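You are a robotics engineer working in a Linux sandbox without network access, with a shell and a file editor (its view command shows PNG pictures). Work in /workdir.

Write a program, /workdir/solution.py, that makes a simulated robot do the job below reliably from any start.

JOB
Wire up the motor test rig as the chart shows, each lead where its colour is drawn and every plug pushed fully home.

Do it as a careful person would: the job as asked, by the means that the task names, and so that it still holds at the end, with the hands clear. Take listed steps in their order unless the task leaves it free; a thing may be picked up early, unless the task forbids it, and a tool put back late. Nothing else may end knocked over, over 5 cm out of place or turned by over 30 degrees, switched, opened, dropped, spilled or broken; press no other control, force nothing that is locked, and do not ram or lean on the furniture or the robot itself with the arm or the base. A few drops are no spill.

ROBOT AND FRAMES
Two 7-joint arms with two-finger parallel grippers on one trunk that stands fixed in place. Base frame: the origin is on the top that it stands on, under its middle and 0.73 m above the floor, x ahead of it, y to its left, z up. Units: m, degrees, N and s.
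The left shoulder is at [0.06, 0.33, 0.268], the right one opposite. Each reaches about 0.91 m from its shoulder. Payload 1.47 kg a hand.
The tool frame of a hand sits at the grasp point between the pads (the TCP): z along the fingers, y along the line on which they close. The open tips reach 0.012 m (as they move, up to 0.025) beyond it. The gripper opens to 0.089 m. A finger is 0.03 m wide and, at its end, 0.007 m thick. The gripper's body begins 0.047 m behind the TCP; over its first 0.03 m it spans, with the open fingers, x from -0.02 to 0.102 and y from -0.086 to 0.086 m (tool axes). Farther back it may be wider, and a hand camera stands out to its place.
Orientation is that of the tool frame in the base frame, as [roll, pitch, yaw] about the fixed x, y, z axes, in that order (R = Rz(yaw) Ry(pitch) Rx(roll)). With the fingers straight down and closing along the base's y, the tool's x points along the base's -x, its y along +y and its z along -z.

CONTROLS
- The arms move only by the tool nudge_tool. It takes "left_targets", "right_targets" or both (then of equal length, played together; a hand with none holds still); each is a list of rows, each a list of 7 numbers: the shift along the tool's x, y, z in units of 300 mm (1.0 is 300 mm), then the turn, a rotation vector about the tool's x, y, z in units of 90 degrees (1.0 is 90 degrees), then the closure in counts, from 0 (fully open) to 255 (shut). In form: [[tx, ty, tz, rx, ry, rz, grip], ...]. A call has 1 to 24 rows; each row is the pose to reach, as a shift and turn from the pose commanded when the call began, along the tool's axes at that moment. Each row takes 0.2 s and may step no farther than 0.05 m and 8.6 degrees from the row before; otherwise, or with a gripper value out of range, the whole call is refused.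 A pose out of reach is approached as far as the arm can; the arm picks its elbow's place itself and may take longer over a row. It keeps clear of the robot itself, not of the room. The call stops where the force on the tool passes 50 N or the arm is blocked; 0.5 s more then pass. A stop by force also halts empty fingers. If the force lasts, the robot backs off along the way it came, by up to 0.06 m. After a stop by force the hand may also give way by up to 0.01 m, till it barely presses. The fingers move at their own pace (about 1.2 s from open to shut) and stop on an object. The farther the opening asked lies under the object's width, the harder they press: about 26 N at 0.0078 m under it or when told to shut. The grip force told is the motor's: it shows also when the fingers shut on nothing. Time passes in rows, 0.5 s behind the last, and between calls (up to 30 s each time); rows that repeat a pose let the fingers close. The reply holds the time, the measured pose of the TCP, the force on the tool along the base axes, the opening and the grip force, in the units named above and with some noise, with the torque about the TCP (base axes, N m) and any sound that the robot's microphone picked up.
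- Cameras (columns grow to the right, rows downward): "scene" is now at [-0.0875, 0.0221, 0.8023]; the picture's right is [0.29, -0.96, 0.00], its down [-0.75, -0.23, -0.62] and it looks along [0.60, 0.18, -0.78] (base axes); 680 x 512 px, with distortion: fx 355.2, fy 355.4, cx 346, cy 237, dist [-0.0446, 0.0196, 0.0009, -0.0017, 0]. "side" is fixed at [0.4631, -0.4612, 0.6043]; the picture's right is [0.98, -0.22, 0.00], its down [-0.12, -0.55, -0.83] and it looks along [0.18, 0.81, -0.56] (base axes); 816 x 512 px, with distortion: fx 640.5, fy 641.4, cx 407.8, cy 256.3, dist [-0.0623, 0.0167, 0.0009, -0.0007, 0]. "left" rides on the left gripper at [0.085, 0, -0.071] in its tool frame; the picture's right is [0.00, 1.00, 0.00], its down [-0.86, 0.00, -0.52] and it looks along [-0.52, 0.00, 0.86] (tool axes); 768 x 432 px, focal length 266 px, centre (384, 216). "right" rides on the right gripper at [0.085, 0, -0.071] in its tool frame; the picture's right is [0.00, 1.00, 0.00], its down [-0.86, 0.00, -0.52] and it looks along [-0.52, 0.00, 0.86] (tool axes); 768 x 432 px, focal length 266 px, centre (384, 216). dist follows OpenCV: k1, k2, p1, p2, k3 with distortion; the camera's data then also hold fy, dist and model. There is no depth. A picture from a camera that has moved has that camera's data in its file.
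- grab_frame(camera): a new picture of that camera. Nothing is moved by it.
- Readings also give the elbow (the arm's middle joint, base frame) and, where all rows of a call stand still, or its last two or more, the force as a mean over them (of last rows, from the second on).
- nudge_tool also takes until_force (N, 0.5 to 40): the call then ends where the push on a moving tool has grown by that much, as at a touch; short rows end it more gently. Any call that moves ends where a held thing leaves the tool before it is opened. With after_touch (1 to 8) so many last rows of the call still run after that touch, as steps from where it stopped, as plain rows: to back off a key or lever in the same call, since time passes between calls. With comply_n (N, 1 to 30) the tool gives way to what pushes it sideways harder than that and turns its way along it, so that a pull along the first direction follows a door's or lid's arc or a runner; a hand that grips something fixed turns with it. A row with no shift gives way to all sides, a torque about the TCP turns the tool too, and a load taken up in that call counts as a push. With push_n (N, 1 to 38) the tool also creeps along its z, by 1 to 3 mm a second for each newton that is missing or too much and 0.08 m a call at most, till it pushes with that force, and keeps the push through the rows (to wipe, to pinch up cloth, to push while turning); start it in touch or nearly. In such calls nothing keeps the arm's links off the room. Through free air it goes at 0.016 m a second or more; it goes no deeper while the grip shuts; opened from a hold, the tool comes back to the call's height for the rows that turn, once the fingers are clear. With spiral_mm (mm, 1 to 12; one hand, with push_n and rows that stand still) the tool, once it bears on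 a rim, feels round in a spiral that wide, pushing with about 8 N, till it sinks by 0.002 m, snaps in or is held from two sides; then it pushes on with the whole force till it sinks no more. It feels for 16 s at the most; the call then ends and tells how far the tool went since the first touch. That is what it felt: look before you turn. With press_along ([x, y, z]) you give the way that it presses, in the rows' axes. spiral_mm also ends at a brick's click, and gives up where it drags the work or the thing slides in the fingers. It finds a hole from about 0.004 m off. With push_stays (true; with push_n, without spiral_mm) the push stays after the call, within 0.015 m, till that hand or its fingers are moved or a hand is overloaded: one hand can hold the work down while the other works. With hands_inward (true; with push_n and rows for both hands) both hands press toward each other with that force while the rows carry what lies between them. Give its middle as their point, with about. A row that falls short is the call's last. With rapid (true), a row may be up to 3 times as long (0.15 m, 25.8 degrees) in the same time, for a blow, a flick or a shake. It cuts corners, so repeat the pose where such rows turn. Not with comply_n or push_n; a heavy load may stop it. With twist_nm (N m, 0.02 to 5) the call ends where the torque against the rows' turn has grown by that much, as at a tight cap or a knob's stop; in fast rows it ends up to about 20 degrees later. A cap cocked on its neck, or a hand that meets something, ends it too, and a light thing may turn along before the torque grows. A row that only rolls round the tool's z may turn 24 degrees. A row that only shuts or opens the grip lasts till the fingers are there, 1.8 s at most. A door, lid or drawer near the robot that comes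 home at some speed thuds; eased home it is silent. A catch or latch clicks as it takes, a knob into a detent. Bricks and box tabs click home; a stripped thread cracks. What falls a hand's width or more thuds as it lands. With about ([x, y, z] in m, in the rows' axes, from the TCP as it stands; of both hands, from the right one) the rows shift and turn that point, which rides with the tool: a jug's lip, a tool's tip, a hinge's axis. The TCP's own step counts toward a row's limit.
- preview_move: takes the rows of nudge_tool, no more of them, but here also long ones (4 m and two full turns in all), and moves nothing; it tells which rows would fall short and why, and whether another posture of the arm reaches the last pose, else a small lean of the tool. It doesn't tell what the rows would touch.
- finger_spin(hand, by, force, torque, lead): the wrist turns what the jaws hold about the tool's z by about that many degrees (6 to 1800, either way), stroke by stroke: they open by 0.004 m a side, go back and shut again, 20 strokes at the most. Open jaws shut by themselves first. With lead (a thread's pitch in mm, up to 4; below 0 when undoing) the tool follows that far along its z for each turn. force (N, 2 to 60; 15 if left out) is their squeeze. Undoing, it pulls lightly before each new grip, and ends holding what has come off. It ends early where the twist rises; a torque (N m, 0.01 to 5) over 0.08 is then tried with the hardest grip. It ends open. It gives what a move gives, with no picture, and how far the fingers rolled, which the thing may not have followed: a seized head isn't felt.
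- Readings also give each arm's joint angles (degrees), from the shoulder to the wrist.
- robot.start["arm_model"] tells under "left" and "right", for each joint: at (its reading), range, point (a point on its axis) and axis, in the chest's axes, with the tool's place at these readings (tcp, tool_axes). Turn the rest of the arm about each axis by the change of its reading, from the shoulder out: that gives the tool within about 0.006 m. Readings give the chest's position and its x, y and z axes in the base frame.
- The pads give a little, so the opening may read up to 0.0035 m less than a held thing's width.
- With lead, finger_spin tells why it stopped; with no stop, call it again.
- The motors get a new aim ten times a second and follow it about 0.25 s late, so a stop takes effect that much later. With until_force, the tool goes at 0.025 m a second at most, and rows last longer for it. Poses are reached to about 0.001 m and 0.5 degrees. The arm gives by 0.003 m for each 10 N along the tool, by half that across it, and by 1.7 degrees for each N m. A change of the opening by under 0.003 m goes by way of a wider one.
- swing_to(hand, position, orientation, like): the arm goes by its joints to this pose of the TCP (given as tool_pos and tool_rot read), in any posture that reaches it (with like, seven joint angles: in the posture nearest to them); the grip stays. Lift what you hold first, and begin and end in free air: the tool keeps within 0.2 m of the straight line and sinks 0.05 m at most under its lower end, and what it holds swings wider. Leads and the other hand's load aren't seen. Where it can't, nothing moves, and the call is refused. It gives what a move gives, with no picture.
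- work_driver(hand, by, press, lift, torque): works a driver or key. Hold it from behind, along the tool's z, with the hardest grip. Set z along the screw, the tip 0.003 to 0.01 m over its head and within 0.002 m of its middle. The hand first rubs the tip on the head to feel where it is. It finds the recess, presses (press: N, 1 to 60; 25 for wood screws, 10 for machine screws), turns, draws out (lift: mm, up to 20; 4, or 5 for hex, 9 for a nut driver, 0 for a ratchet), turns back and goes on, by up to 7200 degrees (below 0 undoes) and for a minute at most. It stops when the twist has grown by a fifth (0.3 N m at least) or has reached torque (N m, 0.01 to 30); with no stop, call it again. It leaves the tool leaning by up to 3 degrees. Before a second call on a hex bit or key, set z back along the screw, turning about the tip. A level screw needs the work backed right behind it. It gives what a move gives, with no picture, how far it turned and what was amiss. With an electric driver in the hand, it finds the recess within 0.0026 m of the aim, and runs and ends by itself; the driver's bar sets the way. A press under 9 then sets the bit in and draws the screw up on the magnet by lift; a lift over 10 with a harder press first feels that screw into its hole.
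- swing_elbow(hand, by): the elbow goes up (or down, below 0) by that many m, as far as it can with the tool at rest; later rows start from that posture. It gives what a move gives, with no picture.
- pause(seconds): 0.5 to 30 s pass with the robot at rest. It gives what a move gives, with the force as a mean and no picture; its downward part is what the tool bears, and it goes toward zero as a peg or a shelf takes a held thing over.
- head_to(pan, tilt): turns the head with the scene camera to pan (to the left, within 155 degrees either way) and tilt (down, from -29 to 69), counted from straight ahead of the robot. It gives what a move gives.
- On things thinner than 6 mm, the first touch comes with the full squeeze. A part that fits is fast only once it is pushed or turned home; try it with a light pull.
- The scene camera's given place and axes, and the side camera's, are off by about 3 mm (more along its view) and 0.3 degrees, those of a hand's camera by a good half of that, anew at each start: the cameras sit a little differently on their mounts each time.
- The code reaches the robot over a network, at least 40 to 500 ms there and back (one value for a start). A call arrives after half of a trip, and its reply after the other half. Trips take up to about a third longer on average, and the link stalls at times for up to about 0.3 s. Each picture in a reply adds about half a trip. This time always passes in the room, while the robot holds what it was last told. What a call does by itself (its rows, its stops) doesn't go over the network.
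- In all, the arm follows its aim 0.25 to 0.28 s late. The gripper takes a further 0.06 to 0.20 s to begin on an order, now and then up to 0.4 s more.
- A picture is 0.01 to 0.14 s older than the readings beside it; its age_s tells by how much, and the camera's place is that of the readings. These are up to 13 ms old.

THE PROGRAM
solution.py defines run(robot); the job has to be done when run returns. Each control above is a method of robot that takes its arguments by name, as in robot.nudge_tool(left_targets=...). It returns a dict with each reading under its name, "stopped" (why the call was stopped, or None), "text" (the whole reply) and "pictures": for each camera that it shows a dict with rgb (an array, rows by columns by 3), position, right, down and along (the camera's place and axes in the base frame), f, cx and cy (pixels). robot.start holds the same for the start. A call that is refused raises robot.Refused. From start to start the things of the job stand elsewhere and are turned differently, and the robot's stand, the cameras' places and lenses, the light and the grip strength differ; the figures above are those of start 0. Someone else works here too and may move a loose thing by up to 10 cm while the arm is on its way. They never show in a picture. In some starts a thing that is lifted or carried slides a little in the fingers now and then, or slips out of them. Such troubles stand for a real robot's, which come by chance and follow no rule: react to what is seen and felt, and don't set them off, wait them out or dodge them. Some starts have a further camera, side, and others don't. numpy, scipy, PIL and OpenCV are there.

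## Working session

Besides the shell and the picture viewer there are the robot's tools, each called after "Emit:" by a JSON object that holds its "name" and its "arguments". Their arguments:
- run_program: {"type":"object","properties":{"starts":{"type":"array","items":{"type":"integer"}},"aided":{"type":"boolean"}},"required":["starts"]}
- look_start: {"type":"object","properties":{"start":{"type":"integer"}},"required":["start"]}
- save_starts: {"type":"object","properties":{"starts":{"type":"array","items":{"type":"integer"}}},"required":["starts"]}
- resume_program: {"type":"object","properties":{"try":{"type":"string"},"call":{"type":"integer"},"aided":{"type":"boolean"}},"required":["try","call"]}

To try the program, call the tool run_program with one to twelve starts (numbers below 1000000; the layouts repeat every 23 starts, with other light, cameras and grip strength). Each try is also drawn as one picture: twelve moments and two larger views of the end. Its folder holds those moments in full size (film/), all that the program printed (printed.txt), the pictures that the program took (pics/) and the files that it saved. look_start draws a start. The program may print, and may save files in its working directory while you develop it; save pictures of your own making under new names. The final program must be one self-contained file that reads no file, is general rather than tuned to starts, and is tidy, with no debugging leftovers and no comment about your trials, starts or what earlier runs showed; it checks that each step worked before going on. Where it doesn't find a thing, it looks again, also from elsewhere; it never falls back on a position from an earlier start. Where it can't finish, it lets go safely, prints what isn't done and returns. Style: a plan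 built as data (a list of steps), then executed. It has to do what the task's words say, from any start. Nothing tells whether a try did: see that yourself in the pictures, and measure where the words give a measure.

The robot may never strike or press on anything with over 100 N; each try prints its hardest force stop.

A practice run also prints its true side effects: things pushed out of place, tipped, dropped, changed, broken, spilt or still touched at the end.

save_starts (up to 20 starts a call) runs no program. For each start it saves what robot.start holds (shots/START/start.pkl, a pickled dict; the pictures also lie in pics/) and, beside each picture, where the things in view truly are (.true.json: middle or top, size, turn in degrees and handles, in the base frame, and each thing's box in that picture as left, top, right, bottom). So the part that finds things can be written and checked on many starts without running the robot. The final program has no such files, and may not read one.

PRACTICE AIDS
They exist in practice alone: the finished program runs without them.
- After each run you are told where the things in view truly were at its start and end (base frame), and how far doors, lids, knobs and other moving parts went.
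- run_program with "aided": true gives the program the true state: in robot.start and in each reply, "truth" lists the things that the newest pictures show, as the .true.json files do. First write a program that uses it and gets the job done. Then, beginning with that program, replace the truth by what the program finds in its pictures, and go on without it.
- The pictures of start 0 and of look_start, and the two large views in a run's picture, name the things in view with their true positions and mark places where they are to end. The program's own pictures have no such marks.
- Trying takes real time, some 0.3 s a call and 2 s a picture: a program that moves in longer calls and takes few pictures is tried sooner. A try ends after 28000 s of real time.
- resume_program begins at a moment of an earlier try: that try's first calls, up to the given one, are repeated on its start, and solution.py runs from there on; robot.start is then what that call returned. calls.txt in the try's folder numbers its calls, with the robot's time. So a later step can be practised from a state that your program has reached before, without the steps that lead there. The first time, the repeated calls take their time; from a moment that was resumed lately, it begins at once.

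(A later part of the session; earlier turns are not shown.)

```bash
cd /workdir && cat src/a_head.py src/b_motion.py src/c_view.py
```

```text
"""Wire up the motor test rig as its chart shows.

The left hand does the work with its own camera: it finds the boxes and their
sockets, reads the chart, and then takes each plug from the table and pushes it
into its socket until it snaps home.  Lengths are in metres, angles in degrees.
"""
from collections import Counter, namedtuple
from contextlib import suppress
from functools import cached_property, partial
from itertools import product

import cv2
import numpy as np
from scipy import ndimage, optimize
from scipy.spatial.transform import Rotation

COLOURS = ("red", "yellow", "green", "black")
UP = np.array([0.0, 0.0, 1.0])

# A plug's parts, and the cable between two plugs.
PIN, BARREL, CONE, RADIUS = 0.016, 0.026, 0.010, 0.0055
CABLE, CABLE_THICKNESS = 0.40, 0.0036
# A box with its two sockets; the sockets' true places are measured.
BOX_WIDTH, BOX_DEPTH, BOX_TOP = 0.120, 0.080, 0.072
SOCKET_HEIGHT, SOCKET_GAP, RING = 0.042, 0.054, 0.0085
# The hand, in its tool frame: how far the nearly shut fingers reach, and its camera.
FINGERTIP, FINGER_HALF_WIDTH = 0.0253, 0.016
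HAND_BODY, WRIST = (np.array([-0.02, -0.064, -0.077]), np.array([0.102, 0.064, -0.047])), 0.27
CAMERA_PLACE = np.array([0.085, 0.0, -0.071])
CAMERA_AXES = np.array([[0.0, 1.0, 0.0], [-0.856, 0.0, -0.517], [-0.517, 0.0, 0.856]])
# The left shoulder, and how far the wrist may reach down to the table with the upper arm clear of the chart.
SHOULDER, REACH = np.array([0.06, 0.33, 0.268]), 0.68
# How far the arm gives for each newton.
GIVE = 0.0005
# Closures in counts, and how far the fingers open to take a barrel and a cable.
OPEN, SHUT, BARREL_GAP, CABLE_GAP = 0, 255, 0.018, 0.012
# Heights of the tool's point: clear of the seated plugs, and clear of all on the boxes.
CARRY_HEIGHT, CRUISE_HEIGHT = 0.087, 0.145


class Trouble(Exception):
    """A step did not work out."""


def unit(vector):
    return vector / np.linalg.norm(vector, axis=-1, keepdims=True)


def direction(heading, rise=0.0):
    """Unit vector with that heading about the vertical, rising by that angle."""
    a, b = np.broadcast_arrays(np.radians(heading), np.radians(rise))
    return np.stack([np.cos(a) * np.cos(b), np.sin(a) * np.cos(b), np.sin(b)], -1)


def heading_of(vector):
    return np.degrees(np.arctan2(vector[..., 1], vector[..., 0]))


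def wrapped(angle):
    return (angle + 180.0) % 360.0 - 180.0


def ramp(value, low, high):
    return np.clip((value - low) / (high - low), 0.0, 1.0)


def flat(points):
    return points * np.array([1.0, 1.0, 0.0])


def corners(low, high):
    return np.array(list(product(*zip(low, high))))


def finger_blocks(opening):
    """The fingers as blocks (low corner, high corner) in the tool frame."""
    back = 0.055 - np.sqrt(0.055 ** 2 - (opening / 2 - 0.009) ** 2)
    blocks = []
    for thick, top, bottom in ((0.007, 0.010, FINGERTIP), (0.013, -0.016, 0.010), (0.024, -0.030, -0.016),
                               (0.040, -0.037, -0.030), (0.055, -0.047, -0.037)):
        for inner, outer in ((opening / 2, opening / 2 + thick), (-opening / 2 - thick, -opening / 2)):
            blocks.append((np.array([-FINGER_HALF_WIDTH, inner, top - back]),
                           np.array([FINGER_HALF_WIDTH, outer, bottom - back])))
    return blocks


# ---------------------------------------------------------------- moving a hand

POINTING_DOWN = Rotation.from_euler("y", 180, degrees=True)


def tool_axes(heading, lean=0.0, roll=0.0):
    """Axes of a hand that points down, its camera looking along heading.

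    lean tips the view up, and roll tips the hand over to its right.
    """
    return Rotation.from_euler("ZYX", [heading, -lean, roll], degrees=True) * POINTING_DOWN


def wrist_heading(position, heading):
    """A heading as the left wrist gets to it: it can't turn past the way the arm itself points."""
    limit = heading_of(position - SHOULDER)
    return limit + (heading - limit) % 360.0


def wrist_room(position, heading):
    """How far a heading, counted as the wrist does, lies from the wrist's stops."""
    return 180.0 - abs(heading - heading_of(position - SHOULDER) - 180.0)


def stretch(points):
    """How far the left arm has to reach out for these points."""
    return np.linalg.norm(flat(points - SHOULDER), axis=-1)


def within_reach(point, height):
    """The place at that height over a point, drawn in to within the arm's reach."""
    return flat(SHOULDER + (point - SHOULDER) * min(1.0, (REACH - 0.01) / stretch(point))) + height * UP


class Hand:
    """One arm: its readings, and the pose that it was last told to take (aim, aim_axes, heading)."""

    def __init__(self, robot, side):
        self.robot, self.side = robot, side
        self.grip, self.snapped, self.mount, self.heading = OPEN, False, np.zeros(6), 360.0
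        self.aim, self.aim_axes = np.zeros(3), Rotation.identity()
        self.note(robot.start, 1.0)

    def note(self, reading, trust=0.0):
        """Take in a reply; trust is the share by which the aim is drawn to the measured pose."""
        self.reading = reading  #DEV
        self.position = np.array(reading[f"{self.side}_tool_pos"], float)
        self.axes = Rotation.from_euler("xyz", reading[f"{self.side}_tool_rot"], degrees=True)
        self.opening, self.joints = reading[f"{self.side}_opening"], reading[f"{self.side}_joint angles"]
        self.force = np.array(reading[f"{self.side}_wrist_force"], float)
        self.stopped = reading.get("stopped")
        self.snapped = self.grip == SHUT and (self.snapped or "snap" in reading.get("text", ""))
        if self.stopped or np.linalg.norm(self.position - self.aim) > 0.01 + 2 * GIVE * np.linalg.norm(self.force):
            trust = 1.0
        bent = GIVE * self.force * (trust == 1.0)
        self.aim = self.aim + trust * (self.position - bent - self.aim)
        self.aim_axes = self.aim_axes * (self.aim_axes.inv() * self.axes) ** trust
        heading, droop, self.roll = (self.aim_axes * POINTING_DOWN).as_euler("ZYX", degrees=True)
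        self.heading, self.lean = self.heading + wrapped(heading - self.heading), -droop

    def nudge(self, poses, trust=0.0, **options):
        """Play a list of (position, axes)."""
        to_tool = self.aim_axes.inv()
        rows = [[*to_tool.apply(position - self.aim) / 0.3, *(to_tool * axes).as_rotvec(True) / 90.0, self.grip]
                for position, axes in poses]
        reading = self.robot.nudge_tool(**{f"{self.side}_targets": np.array(rows).tolist()}, **options)
        self.aim, self.aim_axes = poses[-1]
        self.note(reading, trust)
        trace(self, rows, options)  #DEV

    def move(self, position, heading, lean=0.0, roll=0.0, step=0.04, **options):
        """Go along a straight line; tells whether the move ran to its end."""
        for _ in range(6):
            angles = np.array([self.heading, self.lean, self.roll])
            shift, turn = position - self.aim, [heading, lean, roll] - angles
            count = int(max(np.linalg.norm(shift) / step, abs(turn).sum() / 8.4)) + 1
            poses = [(self.aim + share * shift, tool_axes(*(angles + share * turn)))
                     for share in np.arange(1, min(count, 20) + 1) / count]
            self.nudge(poses + poses[-1:], 0.3, **options)
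            if self.stopped or count <= 20:
                return not self.stopped
        return False

    def reach(self, position, heading, lean=0.0, roll=0.0, within=0.008, **options):
        """Move through free air and make sure of getting there."""
        for _ in range(5):
            if not self.move(position, heading, lean, roll, **options):
                raise Trouble(f"the {self.side} hand didn't get through ({self.stopped})")
            askew = (self.axes.inv() * tool_axes(heading, lean, roll)).magnitude()
            miss = max(np.linalg.norm(position - self.position), 0.04 * askew)
            if miss < within:
                return
        if miss > within + 0.002:
            raise Trouble(f"the {self.side} hand can't reach its place")

    def shift(self, vector, step=0.01, **options):
        """Shift the aim, also while touching something; tells whether that ran to its end."""
        count = int(np.linalg.norm(vector) / step) + 1
        self.nudge([(self.aim + k / count * vector, self.aim_axes) for k in range(1, count + 1)], **options)
        return not self.stopped

    def feel_for_hole(self):
        """Rub a held plug's pin round in a spiral until it sinks in."""
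        axes = self.aim_axes
        self.nudge([(self.aim, axes)] * 12, 1.0, push_n=9, press_along=[-1, 0, 0], spiral_mm=7)
        self.aim_axes = axes

    def push_plug(self, force):
        """Push a held plug on in short strokes until it bears with that force, giving way sideways."""
        ahead = direction(self.heading)
        for _ in range(12):
            if -self.force @ ahead > force:
                return
            self.shift(0.003 * ahead - 0.0006 * UP + 0.6 * GIVE * (self.force - (self.force @ ahead) * ahead))

    def set_grip(self, grip):
        if grip != self.grip:
            self.grip = grip
            self.nudge([(self.aim, self.aim_axes)])

    def open_to(self, gap):
        self.set_grip(int(np.interp(gap, [0.012, 0.0186, 0.0259, 0.054], [222, 200, 180, 100])))

    def mind_elbow(self):
        """Bring the elbow back up over the arm, which keeps the shoulder off the chart."""
        if abs(self.joints[2]) > 25:
            with suppress(self.robot.Refused):
                self.note(self.robot.swing_elbow(hand=self.side, by=0.2))
                trace(self, [], "elbow")  #DEV

    def look(self):
        reply = self.robot.grab_frame(camera=self.side)
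        trace_look(self, reply)  #DEV
        return View(reply["pictures"][self.side], self.opening, self.mount)


# ---------------------------------------------------------------- pictures

class View:
    """One picture of the hand's camera; mount corrects the camera's given pose."""

    def __init__(self, picture, opening, mount=np.zeros(6)):
        self.f = picture["f"]
        self.centre = np.array([picture["cx"], picture["cy"]]) - 0.5
        self.given_origin = np.array(picture["position"], float)
        self.given_axes = Rotation.from_matrix([picture[k] for k in ("right", "down", "along")]).as_matrix()
        self.correct(mount)
        self.rgb = cv2.GaussianBlur(picture["rgb"].astype(np.float32), (0, 0), 0.6)
        self.log = np.log(self.rgb + 3.0)
        self.opening, self.solids = opening, []

    def correct(self, mount):
        self.origin = self.given_origin + mount[:3] @ self.given_axes
        self.axes = Rotation.from_rotvec(mount[3:]).as_matrix() @ self.given_axes

    def project(self, points):
        local = (points - self.origin) @ self.axes.T
        return self.centre + self.f * local[..., :2] / np.maximum(local[..., 2:], 1e-3)

    def on_level(self, pixels, height):
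        """Where the sight lines of these pixels meet a level plane."""
        rays = (np.asarray(pixels, float) - self.centre) / self.f @ self.axes[:2] + self.axes[2]
        return self.origin + rays * (height - self.origin[2]) / np.minimum(rays[..., 2:], -1e-3)

    def sample(self, image, points, outside=0.0):
        """Values of an image of this view at points in space."""
        pixels = self.project(points)
        where = [pixels[..., 1], pixels[..., 0]]
        layers = np.atleast_3d(image).transpose(2, 0, 1)
        values = [ndimage.map_coordinates(layer, where, order=1, cval=outside) for layer in layers]
        return values[0] if image.ndim == 2 else np.stack(values, -1)

    def mapping(self, corner, steps):
        """The matrix that takes the cells of a plane grid to this view's pixels."""
        lens = np.array([[self.f, 0, self.centre[0]], [0, self.f, self.centre[1]], [0, 0, 1]])
        return lens @ self.axes @ np.column_stack([*steps, corner - self.origin])

    def tints(self):
        """Red over green and green over blue, as logarithms."""
        return self.log[..., 0] - self.log[..., 1], self.log[..., 1] - self.log[..., 2]

    def wood(self):
        """The tints of the table top in this light."""
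        rg, gb = self.tints()
        woody = (rg > 0.05) & (rg < 0.45) & (gb > 0.2) & (gb < 0.7) & (self.rgb[..., 0] > 45)
        if woody.sum() < 2000:
            return 0.22, 0.37
        return float(np.median(rg[woody])), float(np.median(gb[woody]))

    def cover(self, solids):
        """Mask of the pixels that convex solids, given by their corners, take up."""
        mask = np.zeros(self.log.shape[:2], np.uint8)
        for solid in solids:
            pixels = self.project(solid).clip(-5000, 5000)
            cv2.fillConvexPoly(mask, cv2.convexHull(pixels.round().astype(np.int32)), 1)
        return mask > 0

    @cached_property
    def hidden(self):
        """Mask of the hand's own fingers and body, and of the known solids."""
        to_base = CAMERA_AXES.T @ self.given_axes
        fingers = [(corners(low - 0.001, high + 0.001) - CAMERA_PLACE) @ to_base + self.given_origin
                   for low, high in finger_blocks(self.opening)]
        mask = self.cover(fingers + self.solids)
        mask[-28:] = True
        return mask

    @cached_property
    def colours(self):
        """For each lead's colour, how surely each pixel has it, judged against the wood around it."""
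        (rg, gb), (wood_rg, wood_gb) = self.tints(), self.wood()
        light = self.log.mean(-1)
        darker = cv2.morphologyEx(light, cv2.MORPH_CLOSE, np.ones((27, 27), np.uint8)) - light
        bare = (abs(rg - wood_rg - 0.05) < 0.2) & (abs(gb - wood_gb - 0.17) < 0.28) & (darker < 0.45) & ~self.hidden
        bare = ndimage.binary_erosion(bare, iterations=2).astype(np.float32)[..., None]
        wide = np.array([wood_rg, 0.0, -wood_gb]) + np.median(self.log[..., 1])
        total, weight = 1e-5 * wide, 1e-5
        for sigma, share in ((7, 1.0), (25, 0.02)):
            total = total + share * cv2.GaussianBlur(self.log * bare, (0, 0), sigma)
            weight = weight + share * cv2.GaussianBlur(bare, (0, 0), sigma)[..., None]
        r, g, b = (self.log - total / weight).astype(np.float32).transpose(2, 0, 1)
        black = 2 * (b - r) - g
        black -= cv2.morphologyEx(black, cv2.MORPH_OPEN, np.ones((37, 37), np.uint8)).clip(0)
        maps = {"red": ramp(r - g, 0.2, 0.5),
                "yellow": ramp(g - b, 0.15, 0.42) * ramp(gb - wood_gb, 0.2, 0.4) * ramp(-abs(r - g), -0.4, -0.25),
                "green": ramp(g - r, 0.25, 0.55) * ramp(gb - wood_gb, -0.35, -0.15)}
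        maps["black"] = ramp(black, 0.45, 1.1) * (1 - np.maximum.reduce(list(maps.values()))) * ramp(r - g, -0.5, -0.3)
        for colour, strength in zip(COLOURS, (r - g, g - b + 0.7 * r, g - r, black)):
            peak = cv2.dilate(strength * maps[colour] * ~self.hidden, np.ones((17, 17), np.uint8))
            core = maps[colour] * ramp(strength / (peak.clip(0) + 0.01), 0.25, 0.5)
            maps[colour] = np.minimum(maps[colour], cv2.morphologyEx(core, cv2.MORPH_CLOSE, np.ones((7, 7), np.uint8)))
        return {colour: chance * ~self.hidden for colour, chance in maps.items()}


def largest_patch(mask):
    """Pixels (column, row) of the largest solid patch of a mask, or None."""
    solid = cv2.morphologyEx(mask.astype(np.uint8), cv2.MORPH_OPEN, np.ones((7, 7), np.uint8))
    count, labels, stats, _ = cv2.connectedComponentsWithStats(solid)
    if count < 2 or stats[1:, cv2.CC_STAT_AREA].max() < 800:
        return None
    return np.argwhere(labels == 1 + stats[1:, cv2.CC_STAT_AREA].argmax())[:, ::-1]


def blue_and_yellow(view):
    """Masks of the motor's blue and the meter's yellow."""
    (rg, gb), (wood_rg, wood_gb) = view.tints(), view.wood()
    return (rg < wood_rg - 0.5) & (gb < wood_gb - 0.45), (abs(rg - wood_rg - 0.05) < 0.2) & (gb > wood_gb + 0.4)
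```

```bash
cd /workdir && cat src/d_rig.py
```

```text
# ---------------------------------------------------------------- the rig and its chart

class Rig:
    """The row of boxes, known by its eight sockets from left to right."""

    def __init__(self, sockets):
        self.sockets = np.array(sockets)
        self.middle = self.sockets.mean(0) * [1, 1, 0]
        along = np.linalg.svd((self.sockets - self.sockets.mean(0))[:, :2])[2][0]
        self.along = np.append(along * np.sign(along @ (self.sockets[-1] - self.sockets[0])[:2]), 0.0)
        self.out = np.cross(self.along, UP)
        self.axes = np.array([self.along, self.out, UP])
        self.facing = heading_of(-self.out)

    def point(self, along, out, height):
        """A point given along the row, out from the boxes' fronts and above the table."""
        return self.middle + np.array([along, out, height]) @ self.axes

    def local(self, points):
        return (points - self.middle) @ self.axes.T

    @cached_property
    def blocks(self):
        """The boxes, their feet and what stands on them, as (low corner, high corner) in the rig's axes."""
        blocks = []
        for middle in self.local(self.sockets)[:, 0].reshape(4, 2).mean(1):
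            for half, front, back, top in ((BOX_WIDTH / 2, 0.0, BOX_DEPTH, BOX_TOP),
                                           (BOX_WIDTH / 2, 0.010, BOX_DEPTH, 0.004),
                                           (0.03, -0.025, BOX_DEPTH, BOX_TOP + 0.035)):
                blocks.append((np.array([middle - half, -back, 0.0]), np.array([middle + half, front, top])))
        return blocks

    def plug_block(self, socket):
        """The block that a plug in that socket takes up."""
        middle = self.local(self.sockets[socket])
        return middle - [RADIUS, 0.0, RADIUS], middle + [RADIUS, BARREL + CONE, RADIUS]

    def behind_plug(self, socket):
        """Where the cable leaves a plug in that socket."""
        return self.sockets[socket] + (BARREL + CONE) * self.out

    def solid(self, block):
        """The corners of a block, a little enlarged, in the base frame."""
        return self.middle + corners(block[0] - 0.001, block[1] + 0.001) @ self.axes


def ring_peaks(view, middle, along):
    """Sockets on the upright plane through middle, as points at the sockets' height, left to right."""
    step = 0.001
    across, heights = np.meshgrid(np.arange(-0.5, 0.5, step), np.arange(-0.02, 0.1, step))
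    points = middle * [1, 1, 0] + across[..., None] * along + heights[..., None] * UP
    face = view.sample(view.log, points).astype(np.float32)
    radius = np.hypot(*np.mgrid[-13:14, -13:14]) * step

    def band(inner, outer):
        kernel = ((radius >= inner) & (radius <= outer)).astype(np.float32)
        mean = cv2.filter2D(face, -1, kernel / kernel.sum())
        return mean, (cv2.filter2D(face * face, -1, kernel / kernel.sum()) - mean * mean).sum(-1).clip(0)

    (ring, ring_spread), (around, around_spread) = band(0.005, 0.0072), band(0.0105, 0.013)
    score = np.linalg.norm(ring - around, axis=-1) / np.sqrt(ring_spread + around_spread + 0.01)
    score[(ring[..., 1] > around[..., 1]) | (face[..., 0] == 0)] = 0
    peaks = (score == ndimage.maximum_filter(score, 25)) & (score > 1.2)
    found = view.on_level(view.project(points[peaks]), SOCKET_HEIGHT)
    return found[np.argsort(found @ along)]


def find_rig(view):
    """The rig as one wide view shows it, or None."""
    patches = [largest_patch(mask) for mask in blue_and_yellow(view)]
    if any(patch is None for patch in patches):
        return None
    motor, meter = [view.on_level(patch, BOX_TOP) for patch in patches]
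    along = unit(motor.mean(0) - meter.mean(0))
    outline = cv2.boxPoints(cv2.minAreaRect(np.vstack([motor, meter])[:, :2].astype(np.float32)))
    edges = unit(np.c_[outline - np.roll(outline, 1, 0), np.zeros(4)])
    along = edges[np.argmax(edges @ along)]
    out = np.cross(along, UP)
    back = meter.mean(0) + out * (np.percentile(meter @ out, 1) - meter.mean(0) @ out)
    found = ring_peaks(view, back + BOX_DEPTH * out, along)
    pairs = [(a, b) for i, a in enumerate(found) for b in found[i + 1:]
             if abs((b - a) @ along - SOCKET_GAP) < 0.006 and abs((b - a) @ out) < 0.006]
    for a, _ in pairs:
        row = [pair for pair in pairs if abs((pair[0] - a) @ out) < 0.012]
        if len(row) == 4 and np.diff([first @ along for first, _ in row]).min() > BOX_WIDTH - 0.01:
            return Rig([socket for pair in row for socket in pair])
    return None


def ring_pixel(view, guess, along):
    """Pixel of the middle of the socket's ring near guess, or None where it isn't seen whole."""
    angles = np.linspace(0, 2 * np.pi, 32, endpoint=False)
    spokes = np.cos(angles)[:, None] * along + np.sin(angles)[:, None] * UP
    radii = RING + np.linspace(-0.003, 0.003, 25)
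    steps = np.arange(-0.008, 0.0081, 0.001)
    shifts = (steps[:, None, None] * along + steps[None, :, None] * UP).reshape(-1, 3)
    inner, outer = [view.sample(view.log, guess + shifts[:, None] + spokes * r) for r in (RING - 0.002, RING + 0.002)]
    change = inner - outer
    centre = guess + shifts[np.argmax(np.linalg.norm(change.mean(1), axis=1) - change.std(1).sum(1) / 3)]
    for _ in range(3):
        profiles = view.sample(view.rgb, centre + spokes[:, None] * radii[:, None], np.nan)
        if np.isnan(profiles).any():
            return None
        inner, outer = profiles[:, :4].mean(1), profiles[:, -4:].mean(1)
        axis = (inner - outer).mean(0)
        contrast = (inner - outer) @ axis
        if np.linalg.norm(axis) < 6 or contrast.min() < 0.15 * np.median(contrast):
            return None
        share = ((profiles - outer[:, None]) @ axis / contrast[:, None]).clip(0, 1)
        edge = radii[0] + (radii[-1] - radii[0]) * share.mean(1)
        terms = np.c_[np.cos(angles), np.sin(angles), np.cos(2 * angles), np.sin(2 * angles), np.ones(32)]
        fit = np.linalg.lstsq(terms, edge, rcond=None)[0]
        centre = centre + fit[0] * along + fit[1] * UP
    if np.std(edge - terms @ fit) > 0.0004 or abs(fit[4] - RING) > 0.0012:
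        return None
    return view.project(centre)


def measure_sockets(rig, views):
    """Fit the sockets and the camera's mount to several views; gives the rig and the mount."""
    mount = np.zeros(6)
    for _ in range(2):
        seen = [(view, k, ring_pixel(view, socket, rig.along)) for view in views
                for k, socket in enumerate(rig.sockets) if np.linalg.norm(socket - view.origin) < 0.3]
        seen = [item for item in seen if item[2] is not None]
        counts = Counter(k for _, k, _ in seen)
        if min(counts[k] for k in range(8)) < 2:
            raise Trouble("not every socket is seen from two places")

        def errors(x):
            for view in views:
                view.correct(x[:6])
            sockets = x[6:].reshape(8, 3)
            pixels = np.ravel([view.project(sockets[k]) - pixel for view, k, pixel in seen])
            return np.r_[pixels / 0.4, x[:3] / 0.002, x[3:6] / 0.004, (sockets[:, 2] - SOCKET_HEIGHT) / 0.004]

        fit = optimize.least_squares(errors, np.r_[mount, rig.sockets.ravel()], loss="soft_l1", x_scale=0.001)
        mount, rig = fit.x[:6], Rig(fit.x[6:].reshape(8, 3))
        misfit = np.median(abs(errors(fit.x)))
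    if misfit > 3 or abs(rig.local(rig.sockets)[:, 1]).max() > 0.01:
        raise Trouble("the views of the sockets don't agree")
    return rig, mount


def wires_across(line):
    """Places and colours of the thin strokes on white paper along a line of log pixels."""
    paper = ndimage.grey_closing(line, size=(13, 1))
    ink = (paper - line).max(1)
    white = (np.ptp(paper - [0.1, 0.0, -0.15], axis=1) < 0.35) & (paper.mean(1) > np.log(35))
    labels, count = ndimage.label((ink > 0.35) & white)
    strokes = []
    for place, in ndimage.maximum_position(ink, labels, np.arange(1, count + 1)):
        r, g, b = paper[place] - line[place]
        if b - g > 0.3 and b - r > 0.3:
            strokes.append((place, "yellow"))
        elif g - r > 0.35:
            strokes.append((place, "red"))
        elif r - g > 0.3:
            strokes.append((place, "green"))
        elif min(r, g, b) > 0.5:
            strokes.append((place, "black"))
    return strokes


def read_chart(view, rig):
    """The colour drawn to each of the eight sockets, left to right, or None.

    Lines across the chart just under its panels cut the eight wires.  The wires
    of the motor and the meter must run into panels of those boxes' colours.
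    """
    rows, columns = view.log.shape[:2]
    panels = [ndimage.uniform_filter(mask.astype(np.float32), 3) for mask in blue_and_yellow(view)]
    steps = np.arange(columns, dtype=np.float32)[::int(np.sign(view.axes[0] @ rig.along))]
    rise = np.sign(view.axes[1] @ UP)
    votes = Counter()
    for slope in np.arange(-0.24, 0.241, 0.02):
        heights = (np.arange(0, rows, 2)[:, None] + slope * (steps - columns / 2)).astype(np.float32)
        lines = cv2.remap(view.log, np.tile(steps, (len(heights), 1)), heights, cv2.INTER_LINEAR)
        for height, line in zip(heights, lines):
            strokes = wires_across(line)
            for first in range(len(strokes) - 7):
                places, colours = zip(*strokes[first:first + 8])
                gaps = np.diff(places)
                if sorted(colours) != sorted(COLOURS * 2) or gaps.max() > 2.6 * gaps.min():
                    continue
                above = np.arange(0, gaps.mean())
                tests = [(panel, int(np.clip(places[k] + share * gaps[k], 0, columns - 1)))
                         for panel, k in zip(panels, (6, 4)) for share in (-0.3, 0.5, 1.3)]
                if all(ndimage.map_coordinates(panel, [height[at] + rise * above, steps[at] + 0 * above], order=1).max()
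                       > 0.5 for panel, at in tests):
                    votes[colours] += 1
    if not votes:
        return None
    colours, count = votes.most_common(1)[0]
    return colours if count >= 4 and count > 0.75 * votes.total() else None
```

```bash
cd /workdir && cat src/e_plugs.py src/f_holds.py
```

```text
# ---------------------------------------------------------------- plugs and cables

class Plug(namedtuple("Plug", "front heading rise score")):
    """A plug: the middle of its barrel's front, where its pin points, and how well it was seen."""

    @property
    def axis(self):
        return direction(self.heading, self.rise)

    @property
    def middle(self):
        return self.front - BARREL / 2 * self.axis


def plug_template(angle):
    """Weights, a millimetre a cell, that match a plug's outline about the middle of its barrel."""
    rows, columns = np.mgrid[-45:46, -45:46] * 0.001
    c, s = np.cos(np.radians(angle)), np.sin(np.radians(angle))
    ahead, aside = columns * c + rows * s - BARREL / 2, abs(rows * c - columns * s)
    template = np.zeros(rows.shape, np.float32)
    for weight, start, end, inner, outer in ((0.5, -0.024, -0.002, 0.0, 0.0025), (0.5, -0.024, -0.002, 0.0025, 0.0048),
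                                             (-0.7, -0.024, -0.002, 0.009, 0.012), (-0.3, 0.003, 0.008, 0.0035, 0.006),
                                             (-0.2, 0.020, 0.030, 0.0, 0.003), (0.15, -0.035, -0.028, 0.0, 0.002),
                                             (0.15, -0.055, -0.043, 0.0, 0.002)):
        zone = (ahead >= start) & (ahead <= end) & (aside >= inner) & (aside <= outer)
        template += weight * zone / zone.sum()
    return template / 1.3


def overlap(plug, other):
    gap = plug.middle - other.middle
    return abs(gap @ other.axis) < BARREL and np.linalg.norm(np.cross(gap, other.axis)) < 1.6 * RADIUS


def outline(view, plug, with_rim):
    """Points round a plug's outline as that view sees it, and the outward directions there."""
    axis, sight = plug.axis, unit(plug.middle - view.origin)
    side = unit(np.cross(axis, sight))
    forward, over = np.cross(sight, side), np.cross(side, axis)
    over = over * np.sign(over @ forward)
    behind = np.r_[np.linspace(0.004, BARREL - 0.003, 8), BARREL + 0.004, BARREL + 0.007, BARREL + CONE]
    radii = np.r_[[RADIUS] * 8, 0.0034, 0.0029, 0.0022]
    rim = np.radians([42, 49, 56] if with_rim else [])[:, None]
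    points, normals = [], []
    for way in (side, -side):
        points += [plug.front - behind[:, None] * axis + radii[:, None] * way,
                   plug.front + RADIUS * (np.cos(rim) * way + np.sin(rim) * over)]
        normals += [np.tile(way, (len(behind), 1)), unit(np.sin(rim) * forward + np.cos(rim) * way * (over @ forward))]
    return np.vstack(points), np.vstack(normals)


def outline_contrast(view, chance, plug, margin, swell=0.0, with_rim=True):
    """How much more of the plug's colour lies inside than outside, at points round its outline."""
    points, normals = outline(view, plug, with_rim)
    inside, outside = view.sample(chance, points + np.array([swell - margin, swell + margin])[:, None, None] * normals)
    return inside - outside


def fit_plug(views, colour, guess):
    """Fit a plug to several views, from a guess that may be wrong in height and in which end is which.

    The plug is taken to lie on the table unless a raised one fits clearly better.
    """
    def plug_at(x, score=0.0):
        height, rise = x[4:] if len(x) > 4 else (RADIUS, 0.0)
        return Plug(np.array([*x[:2], height]), np.degrees(x[2] / 0.02), np.degrees(rise / 0.02), score)

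    def misfit(x, maps, margin):
        plug = plug_at(x)
        lowest = min(plug.front[2], plug.front[2] - BARREL * plug.axis[2])
        contrasts = [outline_contrast(view, chance, plug, margin, x[3], rim)
                     for view, chance, rim in zip(views, maps, rims)]
        return np.r_[1 - np.concatenate(contrasts), min(lowest - RADIUS, 0) / 0.0005, x[3] / 0.002]

    def start(heading, height, rise):
        front = flat(guess.middle) + height * UP + BARREL / 2 * direction(heading, rise)
        return np.r_[front[:2], np.radians(heading) * 0.02, 0.0, front[2], np.radians(rise) * 0.02]

    rough, fine = [[cv2.GaussianBlur(view.colours[colour], (0, 0), sigma) for view in views] for sigma in (2.5, 1.0)]
    fits = []
    for heading in (guess.heading, guess.heading + 180):
        behind = np.array([unit(guess.middle - view.origin) @ direction(heading) for view in views])
        rims = behind >= min(behind.max(), -0.2)
        starts = [start(heading, *pose) for pose in product(np.arange(RADIUS, 0.05, 0.004), (0, -15, 15, -30))]
        for x in (starts[0][:4], min(starts, key=lambda x: np.sum(misfit(x, rough, 0.002) ** 2))):
            for maps, margin in ((rough, 0.002), (fine, 0.001)):
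                x = optimize.least_squares(misfit, x, args=(maps, margin), x_scale=0.001, max_nfev=15, ftol=0.002).x
            plug = plug_at(x)
            score = np.mean([outline_contrast(view, view.colours[colour], plug, 0.0018, x[3]).mean() for view in views])
            across = np.linspace(-0.002, 0.002, 5)[:, None] * np.cross(plug.axis, UP)
            ends = plug.front + np.array([-0.043, 0.020])[:, None, None] * plug.axis + across
            tail, tip = np.mean([view.sample(view.colours[colour], ends).max(1) for view in views], 0)
            merit = (score - misfit(x, fine, 0.001)[:-2].mean()) / 2 + 0.15 * (tail - tip) - 0.025 * (len(x) > 4)
            fits.append((merit, plug_at(x, float(score))))
            FITS.append((round(float(merit), 3), len(x), round(float(x[3]) * 1000, 1), fits[-1][1]))  #DEV
    return max(fits, key=lambda fit: fit[0])[1]


class Survey:
    """The leads in front of the rig, as maps from straight above: a millimetre a cell, a layer a colour.

    A place in space is taken by a lead where all views that show it agree on that.  What lies
    on the table is found first, and the pixels that it explains don't count for places higher up.
    """

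    CORNER, SIZE, STEP = np.array([-0.5, -0.1]), (950, 380), 0.004

    def __init__(self, rig, views, chart):
        self.rig, self.views = rig, views
        colours = [np.dstack([255 * view.colours[colour] for colour in COLOURS]).astype(np.uint8) for view in views]
        leads = [np.maximum(image.max(-1), 255 * ndimage.binary_dilation(view.hidden)).astype(np.uint8)
                 for view, image in zip(views, colours)]
        heights = np.arange(0.002, 0.062, 0.0025)
        grids = [[view.mapping(rig.point(*self.CORNER, height), 0.001 * rig.axes[:2]) for view in views]
                 for height in heights]
        levels = [self.level(matrices, leads, colours) for matrices in grids[:4]]
        for k, image in enumerate(leads):
            explained = np.maximum.reduce([cv2.warpPerspective(level, matrices[k], image.shape[::-1])
                                           for level, matrices in zip(levels, grids)])
            colours[k] = colours[k] * (cv2.dilate(explained, np.ones((3, 3), np.uint8)) < 128)
        levels += [self.level(matrices, leads, colours) for matrices in grids[4:]]
        self.maps, self.low, self.raised, self.high = [
            dict(zip(COLOURS, np.maximum.reduce(part).transpose(2, 0, 1) / np.float32(255)))
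            for part in (levels, levels[:10], levels[3:], levels[10:])]
        gaps = {socket: self.gap_at(socket, colour) for socket, colour in enumerate(chart)}
        self.gaps = {socket: gap for socket, gap in gaps.items() if gap is not None}
        self.tops = np.zeros(self.SIZE[::-1], np.float32)
        for low, high in rig.blocks + [rig.plug_block(socket) for socket in self.gaps]:
            left, back, right, front = (np.r_[low[:2] - self.CORNER, high[:2] - self.CORNER + 0.002] * 1000).astype(int)
            self.tops[back:front, left:right] = np.maximum(self.tops[back:front, left:right], high[2])

    def level(self, matrices, leads, colours):
        """One level plane's cells: how surely each colour takes them up."""
        def drawn(images, outside):
            return [cv2.warpPerspective(image, matrix, self.SIZE, flags=cv2.WARP_INVERSE_MAP | cv2.INTER_LINEAR,
                                        borderValue=(outside,) * 4) for image, matrix in zip(images, matrices)]

        taken = np.minimum.reduce(drawn(leads, 255))
        where = np.nonzero(taken > 20)
        votes = sum(image[where] / 255 for image in drawn(colours, 0))
        share = ramp(votes, 1.0, 1.7) * ramp(votes / (votes.sum(-1, keepdims=True) + 0.01), 0.5, 0.65)
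        level = np.zeros((*taken.shape, len(COLOURS)), np.uint8)
        level[where] = taken[where][:, None] * share
        return level

    def cells(self, points):
        return (self.rig.local(points)[..., :2] - self.CORNER) / 0.001

    def sample(self, image, points):
        cells = self.cells(points)
        return ndimage.map_coordinates(image, [cells[..., 1], cells[..., 0]], order=1)

    def erased(self, image, points, width):
        """A copy of a map without a stripe along these points."""
        return cv2.polylines(image.copy(), [self.cells(points).round().astype(np.int32)], False, 0, round(width * 1000))

    def views_of(self, point):
        """The three views that show a point best."""
        def remoteness(view):
            return np.linalg.norm(point - view.origin) + view.sample(view.hidden * 1.0, point[None], 1.0)[0]
        return sorted(self.views, key=remoteness)[:3]

    def gap_at(self, socket, colour):
        """How far the plug in a socket stands off it, or None where the socket has no plug of that colour."""
        rig, gaps = self.rig, np.arange(-0.004, PIN, 0.001)
        rear = rig.sockets[socket] + np.outer(np.linspace(BARREL, BARREL + CONE, 6), rig.out)
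        contrasts, weights = np.zeros(len(gaps)), np.ones(len(gaps))
        for view in self.views_of(rear[-1]):
            shown = 1.0 - ndimage.binary_dilation(view.hidden, iterations=2)
            for k, gap in enumerate(gaps):
                plug = Plug(rig.sockets[socket] + gap * rig.out, rig.facing, 0.0, 0.0)
                weight = view.sample(shown, outline(view, plug, False)[0])
                contrasts[k] += weight @ outline_contrast(view, view.colours[colour], plug, 0.0012, with_rim=False)
                weights[k] += weight.sum()
        scores = contrasts / weights
        return gaps[scores.argmax()] if scores.max() * self.sample(self.high[colour], rear).mean() > 0.2 else None

    def plugs(self, colour, count):
        """The likeliest loose plugs of a colour, best first."""
        high = self.high[colour]
        for socket in self.gaps:
            high = self.erased(high, self.rig.sockets[socket] + np.outer([0, BARREL + CONE], self.rig.out), 0.022)
        top = np.maximum(self.low[colour], high)
        best, angles = np.zeros_like(top), np.zeros_like(top)
        for angle in range(0, 360, 10):
            score = cv2.filter2D(top, -1, plug_template(angle))
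            best, angles = np.maximum(best, score), np.where(score > best, angle, angles)
        guesses = []
        for row, column in np.argwhere((best == ndimage.maximum_filter(best, 9)) & (best > 0.4)):
            heading = heading_of(self.rig.along) - angles[row, column]
            middle = self.rig.point(*self.CORNER + [0.001 * column, 0.001 * row], RADIUS)
            guesses.append(Plug(middle + BARREL / 2 * direction(heading), heading, 0.0, best[row, column]))
        fits = [fit_plug(self.views_of(guess.middle), colour, guess) for guess in distinct(guesses)[:count + 1]]
        return distinct(fits)[:count]

    def trace(self, colour, start, heading, length):
        """Points, one STEP apart, along the cable that leaves start with that heading, as far as it is seen."""
        image = cv2.GaussianBlur(self.maps[colour], (0, 0), 1.2)
        turns = np.array([-18.0, -9.0, -3.0, 0.0, 3.0, 9.0, 18.0])
        paths, headings, scores = flat(start)[None, None], np.array([heading]), np.zeros(1)
        best = 0.0, paths[0]
        for _ in range(int(length / self.STEP)):
            parents = np.repeat(np.arange(len(paths)), len(turns))
            headings = (headings[:, None] + turns).ravel()
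            ends = paths[parents, -1] + self.STEP * direction(headings)
            scores = (scores[:, None] - 0.003 * turns ** 2).ravel() + self.sample(image, ends) - 0.3
            order = np.argsort(-scores)
            states = np.c_[ends[order, :2] / 0.0015, headings[order] / 8].round()
            kept = order[np.sort(np.unique(states, axis=0, return_index=True)[1])[:60]]
            kept = kept[scores[kept] > scores[kept[0]] - 1.2]
            paths = np.concatenate([paths[parents[kept]], ends[kept, None]], axis=1)
            headings, scores = headings[kept], scores[kept]
            if scores[0] > best[0]:
                best = scores[0], paths[0]
            elif scores[0] < best[0] - 2.5:
                break
        return best[1]

    def cable_end(self, colour, socket):
        """Where the cable from a seated plug is last seen, as a plug without a score."""
        path = self.trace(colour, self.rig.behind_plug(socket), self.rig.facing + 180, CABLE)
        if len(path) < 20:
            raise Trouble("its loose end isn't in sight")
        heading = heading_of(path[-1] - path[-5])
        return Plug(path[-1] + RADIUS * UP + (BARREL + CONE) * direction(heading), heading, 0.0, 0.0)

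    def clutter(self, image, points, headings, inner, outer):
        """Square millimetres taken in a map on both sides of these points, along the fingers' width."""
        aside = np.arange(inner + 0.0005, outer, 0.0015)
        grid = np.stack(np.meshgrid(np.arange(-0.016, 0.0161, 0.0016), np.r_[aside, -aside]), -1).reshape(-1, 2)
        return (self.sample(image, spread(points, headings, grid)) > 0.5).sum(-1) * 1.5 * 1.6

    def collides(self, points, headings, gap, roll=0.0):
        """Whether a hand with its tool point there would meet a box or a seated plug."""
        spots = [np.stack(np.meshgrid(*[np.linspace(a, b, int((b - a) / 0.01) + 2) for a, b in zip(low[:2], high[:2])],
                                      high[2]), -1).reshape(-1, 3) for low, high in finger_blocks(gap) + [HAND_BODY]]
        spots = tool_axes(0.0, 0.0, roll).apply(np.vstack(spots))
        tops = self.sample(self.tops, spread(points, headings, spots))
        return (tops > np.maximum(points[..., 2:] + spots[:, 2], 0.001)).any(-1)


def merged(maps, but=None):
    """One map of all colours but that one."""
    return np.maximum.reduce([image for colour, image in maps.items() if colour != but])


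def spread(points, headings, grid):
    """For each point and heading, the places that a grid of (ahead, aside) gives."""
    ahead = direction(headings)[..., None, :]
    return points[..., None, :] + grid[:, :1] * ahead + grid[:, 1:2] * np.cross(UP, ahead)


def distinct(plugs):
    """The plugs, best first, without those that overlap a better one."""
    plugs = sorted(plugs, key=lambda plug: -plug.score)
    return [plug for k, plug in enumerate(plugs) if not any(overlap(plug, other) for other in plugs[:k])]


# ---------------------------------------------------------------- choosing where to take hold

Hold = namedtuple("Hold", "plug behind point heading roll gap cost")
Drag = namedtuple("Drag", "hold point heading cost")


def awkwardness(survey, points, headings):
    """1 for each reason why a barrel lying there can't be taken and turned to the boxes without its cable wrapping."""
    wrist = wrist_heading(points, headings)
    return 1.0 * (wrist_room(points, wrist) < 9) + (abs(wrist - wrist_heading(points, survey.rig.facing)) > 185)


def hand_axis(headings, roll):
    """The way from the tool's point up to the wrist."""
    return direction(headings - 90.0, 90.0 - roll)


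def barred(survey, points, wrists, gap, roll=0.0):
    """Whether the hand can't get to these places, for the arm's reach, the wrist's stops or the boxes."""
    return ((stretch(points + WRIST * hand_axis(wrists, roll)) > REACH) | (wrist_room(points, wrists) < 9)
            | survey.collides(points, wrists, gap, roll))


def mess_at(survey, maps, colour, points, headings, gap):
    """Square millimetres of leads under and between the fingers, besides what they are to hold."""
    return (survey.clutter(merged(maps, colour), points, headings, 0.0, gap / 2 + 0.008)
            + survey.clutter(maps[colour], points, headings, gap / 2 - 0.0012, gap / 2 + 0.008))


def dislike(points, failures):
    """A cost for holds near those that failed."""
    return sum(0.7 * (np.linalg.norm(flat(points - failure), axis=-1) < 0.014) for failure in failures)


def barrel_holds(survey, plug, behind, wrist, costs):
    """Holds at these distances behind a plug's front; the hand tips sideways to keep clear of the boxes."""
    spots, wrists = plug.front - behind[:, None] * plug.axis, np.full(len(behind), wrist)
    for roll in (0, 5, -5, 9, -9, 12, -12, 15, -15):
        over = FINGERTIP - RADIUS + (BARREL_GAP / 2 + 0.007) * abs(np.tan(np.radians(roll)))
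        points = spots + over * hand_axis(wrist, roll)
        totals = costs + (roll / 20) ** 2 + 100 * barred(survey, points, wrists, BARREL_GAP, roll)
        yield from (Hold(plug, *place, wrist, roll, BARREL_GAP, total) for *place, total in zip(behind, points, totals))


def cheapest(choices):
    return min(choices, key=lambda choice: choice.cost)


def plugging_hold(survey, colour, plug, failures):
    """The best hold on a plug's barrel from which it can be plugged in; its cost is under 1 where that is clear."""
    behind = np.arange(0.019, 0.0301, 0.0025)
    spots, wrist = plug.front - behind[:, None] * plug.axis, wrist_heading(plug.middle, plug.heading)
    costs = (mess_at(survey, survey.maps, colour, spots, wrist, BARREL_GAP) / 20 + (behind - behind[0]) / 0.03
             + 10 * awkwardness(survey, plug.middle, wrist) + dislike(spots, failures)
             + 10 * ramp(plug.score, 0.7, 0.55) + 3 * ramp(abs(plug.rise), 9, 20))
    return cheapest(barrel_holds(survey, plug, behind, wrist, costs))


def drag_holds(survey, colour, plug, path, failures):
    """The best holds, either way round, on a plug and on the cable behind it."""
    holds = []
    for turn in (0, 180):
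        behind = np.arange(0.007, 0.0321, 0.005)
        spots, wrist = plug.front - behind[:, None] * plug.axis, wrist_heading(plug.middle, plug.heading + turn)
        strewn = ramp(mess_at(survey, survey.maps, colour, spots, wrist, BARREL_GAP), 0, 20)
        costs = (mess_at(survey, survey.raised, colour, spots, wrist, BARREL_GAP) / 10 + strewn
                 + abs(behind - 0.017) / 0.03 + 10 * ramp(plug.score, 0.7, 0.5) + 3 * dislike(spots, failures))
        hold = cheapest(barrel_holds(survey, plug, behind, wrist, costs))
        if np.interp(hold.behind, behind, strewn) > 0.5 and not hold.roll:
            hold = hold._replace(point=hold.point + CABLE_THICKNESS * UP)
        inner = np.arange(4, len(path) - 3)
        behind = BARREL + CONE + Survey.STEP * inner
        points = (path[inner - 2] + path[inner] + path[inner + 2]) / 3 + FINGERTIP * UP
        wrists = wrist_heading(points, heading_of(path[inner - 3] - path[inner + 3]) + turn)
        costs = (mess_at(survey, survey.maps, colour, points, wrists, CABLE_GAP) / 10 + behind / 0.06
                 + 3 * ramp(survey.sample(survey.maps[colour], points), 0.7, 0.3) + 3 * dislike(points, failures)
                 + 100 * barred(survey, points, wrists, CABLE_GAP))
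        holds.append(hold)
        holds += [Hold(plug, behind[k], points[k], wrists[k], 0, CABLE_GAP, costs[k]) for k in costs.argsort()[:1]]
    return sorted(holds, key=lambda hold: hold.cost + 0.002 * abs(hold.heading - survey.rig.facing))


def trailing_turn(arm, shifts):
    """How far a rod swings round, its far end sliding on the table, when its near end is shifted."""
    start = np.radians(wrapped(heading_of(-arm) - heading_of(shifts)))
    end = 2 * np.arctan(np.tan(start / 2) * np.exp(-np.linalg.norm(shifts, axis=1) / (np.linalg.norm(arm) + 1e-3)))
    return np.degrees(end - start)


def best_drag(survey, colour, plug, anchor, failures):
    """How to take a plug that can't be plugged in from where it lies to a clear place; anchor is its other end."""
    rig = survey.rig
    path = survey.trace(colour, plug.front - (BARREL + CONE) * plug.axis, plug.heading + 180, 0.28)
    steps = np.arange(-0.15, 0.151, 0.0125)
    along, out, twists = [axis.ravel() for axis in np.meshgrid(steps, steps, [0, -25, 25, -50, 50, -80, 80])]
    shifts = np.c_[along, out] @ rig.axes[:2]
    drags = []
    for hold in drag_holds(survey, colour, plug, path, failures)[:3]:
        length, start = hold.behind, flat(hold.point - 0.022 * hand_axis(hold.heading, hold.roll)) + FINGERTIP * UP
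        moving = np.vstack([plug.front, path[:int(length / Survey.STEP) + 8]])
        taken = np.maximum(merged(survey.maps, colour), survey.erased(survey.maps[colour], moving, 0.018))
        arm, limp = flat(plug.front - 0.019 * plug.axis - start), ramp(length, 0.03, 0.09)
        turns = twists + limp * trailing_turn(arm, shifts)
        points, wrists, headings = start + shifts, hold.heading + turns, plug.heading + turns
        barrels = points + np.linalg.norm(arm) * direction(heading_of(arm) + turns)
        moved = np.linalg.norm(flat(barrels - start - arm), axis=1) + abs(turns) * 0.0005
        costs = (hold.cost + np.linalg.norm(shifts, axis=1) / 0.15 + abs(twists) * (0.012 + 0.3 * limp ** 2)
                 + (shifts @ unit(arm + 0.001 * plug.axis)).clip(0) * limp / 0.01 + 5 * ramp(moved, 0.03, 0.02)
                 + 0.003 * abs(wrapped(headings - rig.facing)))
        for places in (points, barrels):
            along, out, _ = rig.local(places).T
            costs += 10 * ramp(abs(along), 0.28, 0.36) + 10 * ramp(stretch(places), REACH - 0.03, REACH)
            costs += 10 * ramp(out, 0.18, 0.22) + 2 * ramp(out, 0.08, 0.03) + 20 * ramp(out, 0.045, 0.02)
        if anchor is not None:
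            costs += 20 * ramp(np.linalg.norm(flat(points - anchor), axis=1), 0.75 * (CABLE - length), CABLE - length)
        kept = np.argsort(costs)[:700]
        points, wrists, barrels, headings = points[kept], wrists[kept], barrels[kept], headings[kept]
        costs = (costs[kept] + survey.clutter(taken, barrels, headings, 0.0, 0.02) / 25
                 + sum(survey.clutter(taken, barrels + way * direction(headings), headings, 0.0, 0.032) / 300
                       for way in (-0.016, 0.016))
                 + survey.clutter(taken, points, wrists, 0.0, hold.gap / 2 + 0.008) / 50
                 + 100 * barred(survey, points, wrists, hold.gap)
                 + 2 * survey.collides(barrels - 0.005 * rig.out, headings, BARREL_GAP)
                 + 3 * sum(awkwardness(survey, barrels, headings + error) for error in (-25, 0, 25)))
        k = costs.argmin()
        drags.append(Drag(hold, points[k], wrists[k], costs[k]))
    return cheapest(drags)
```

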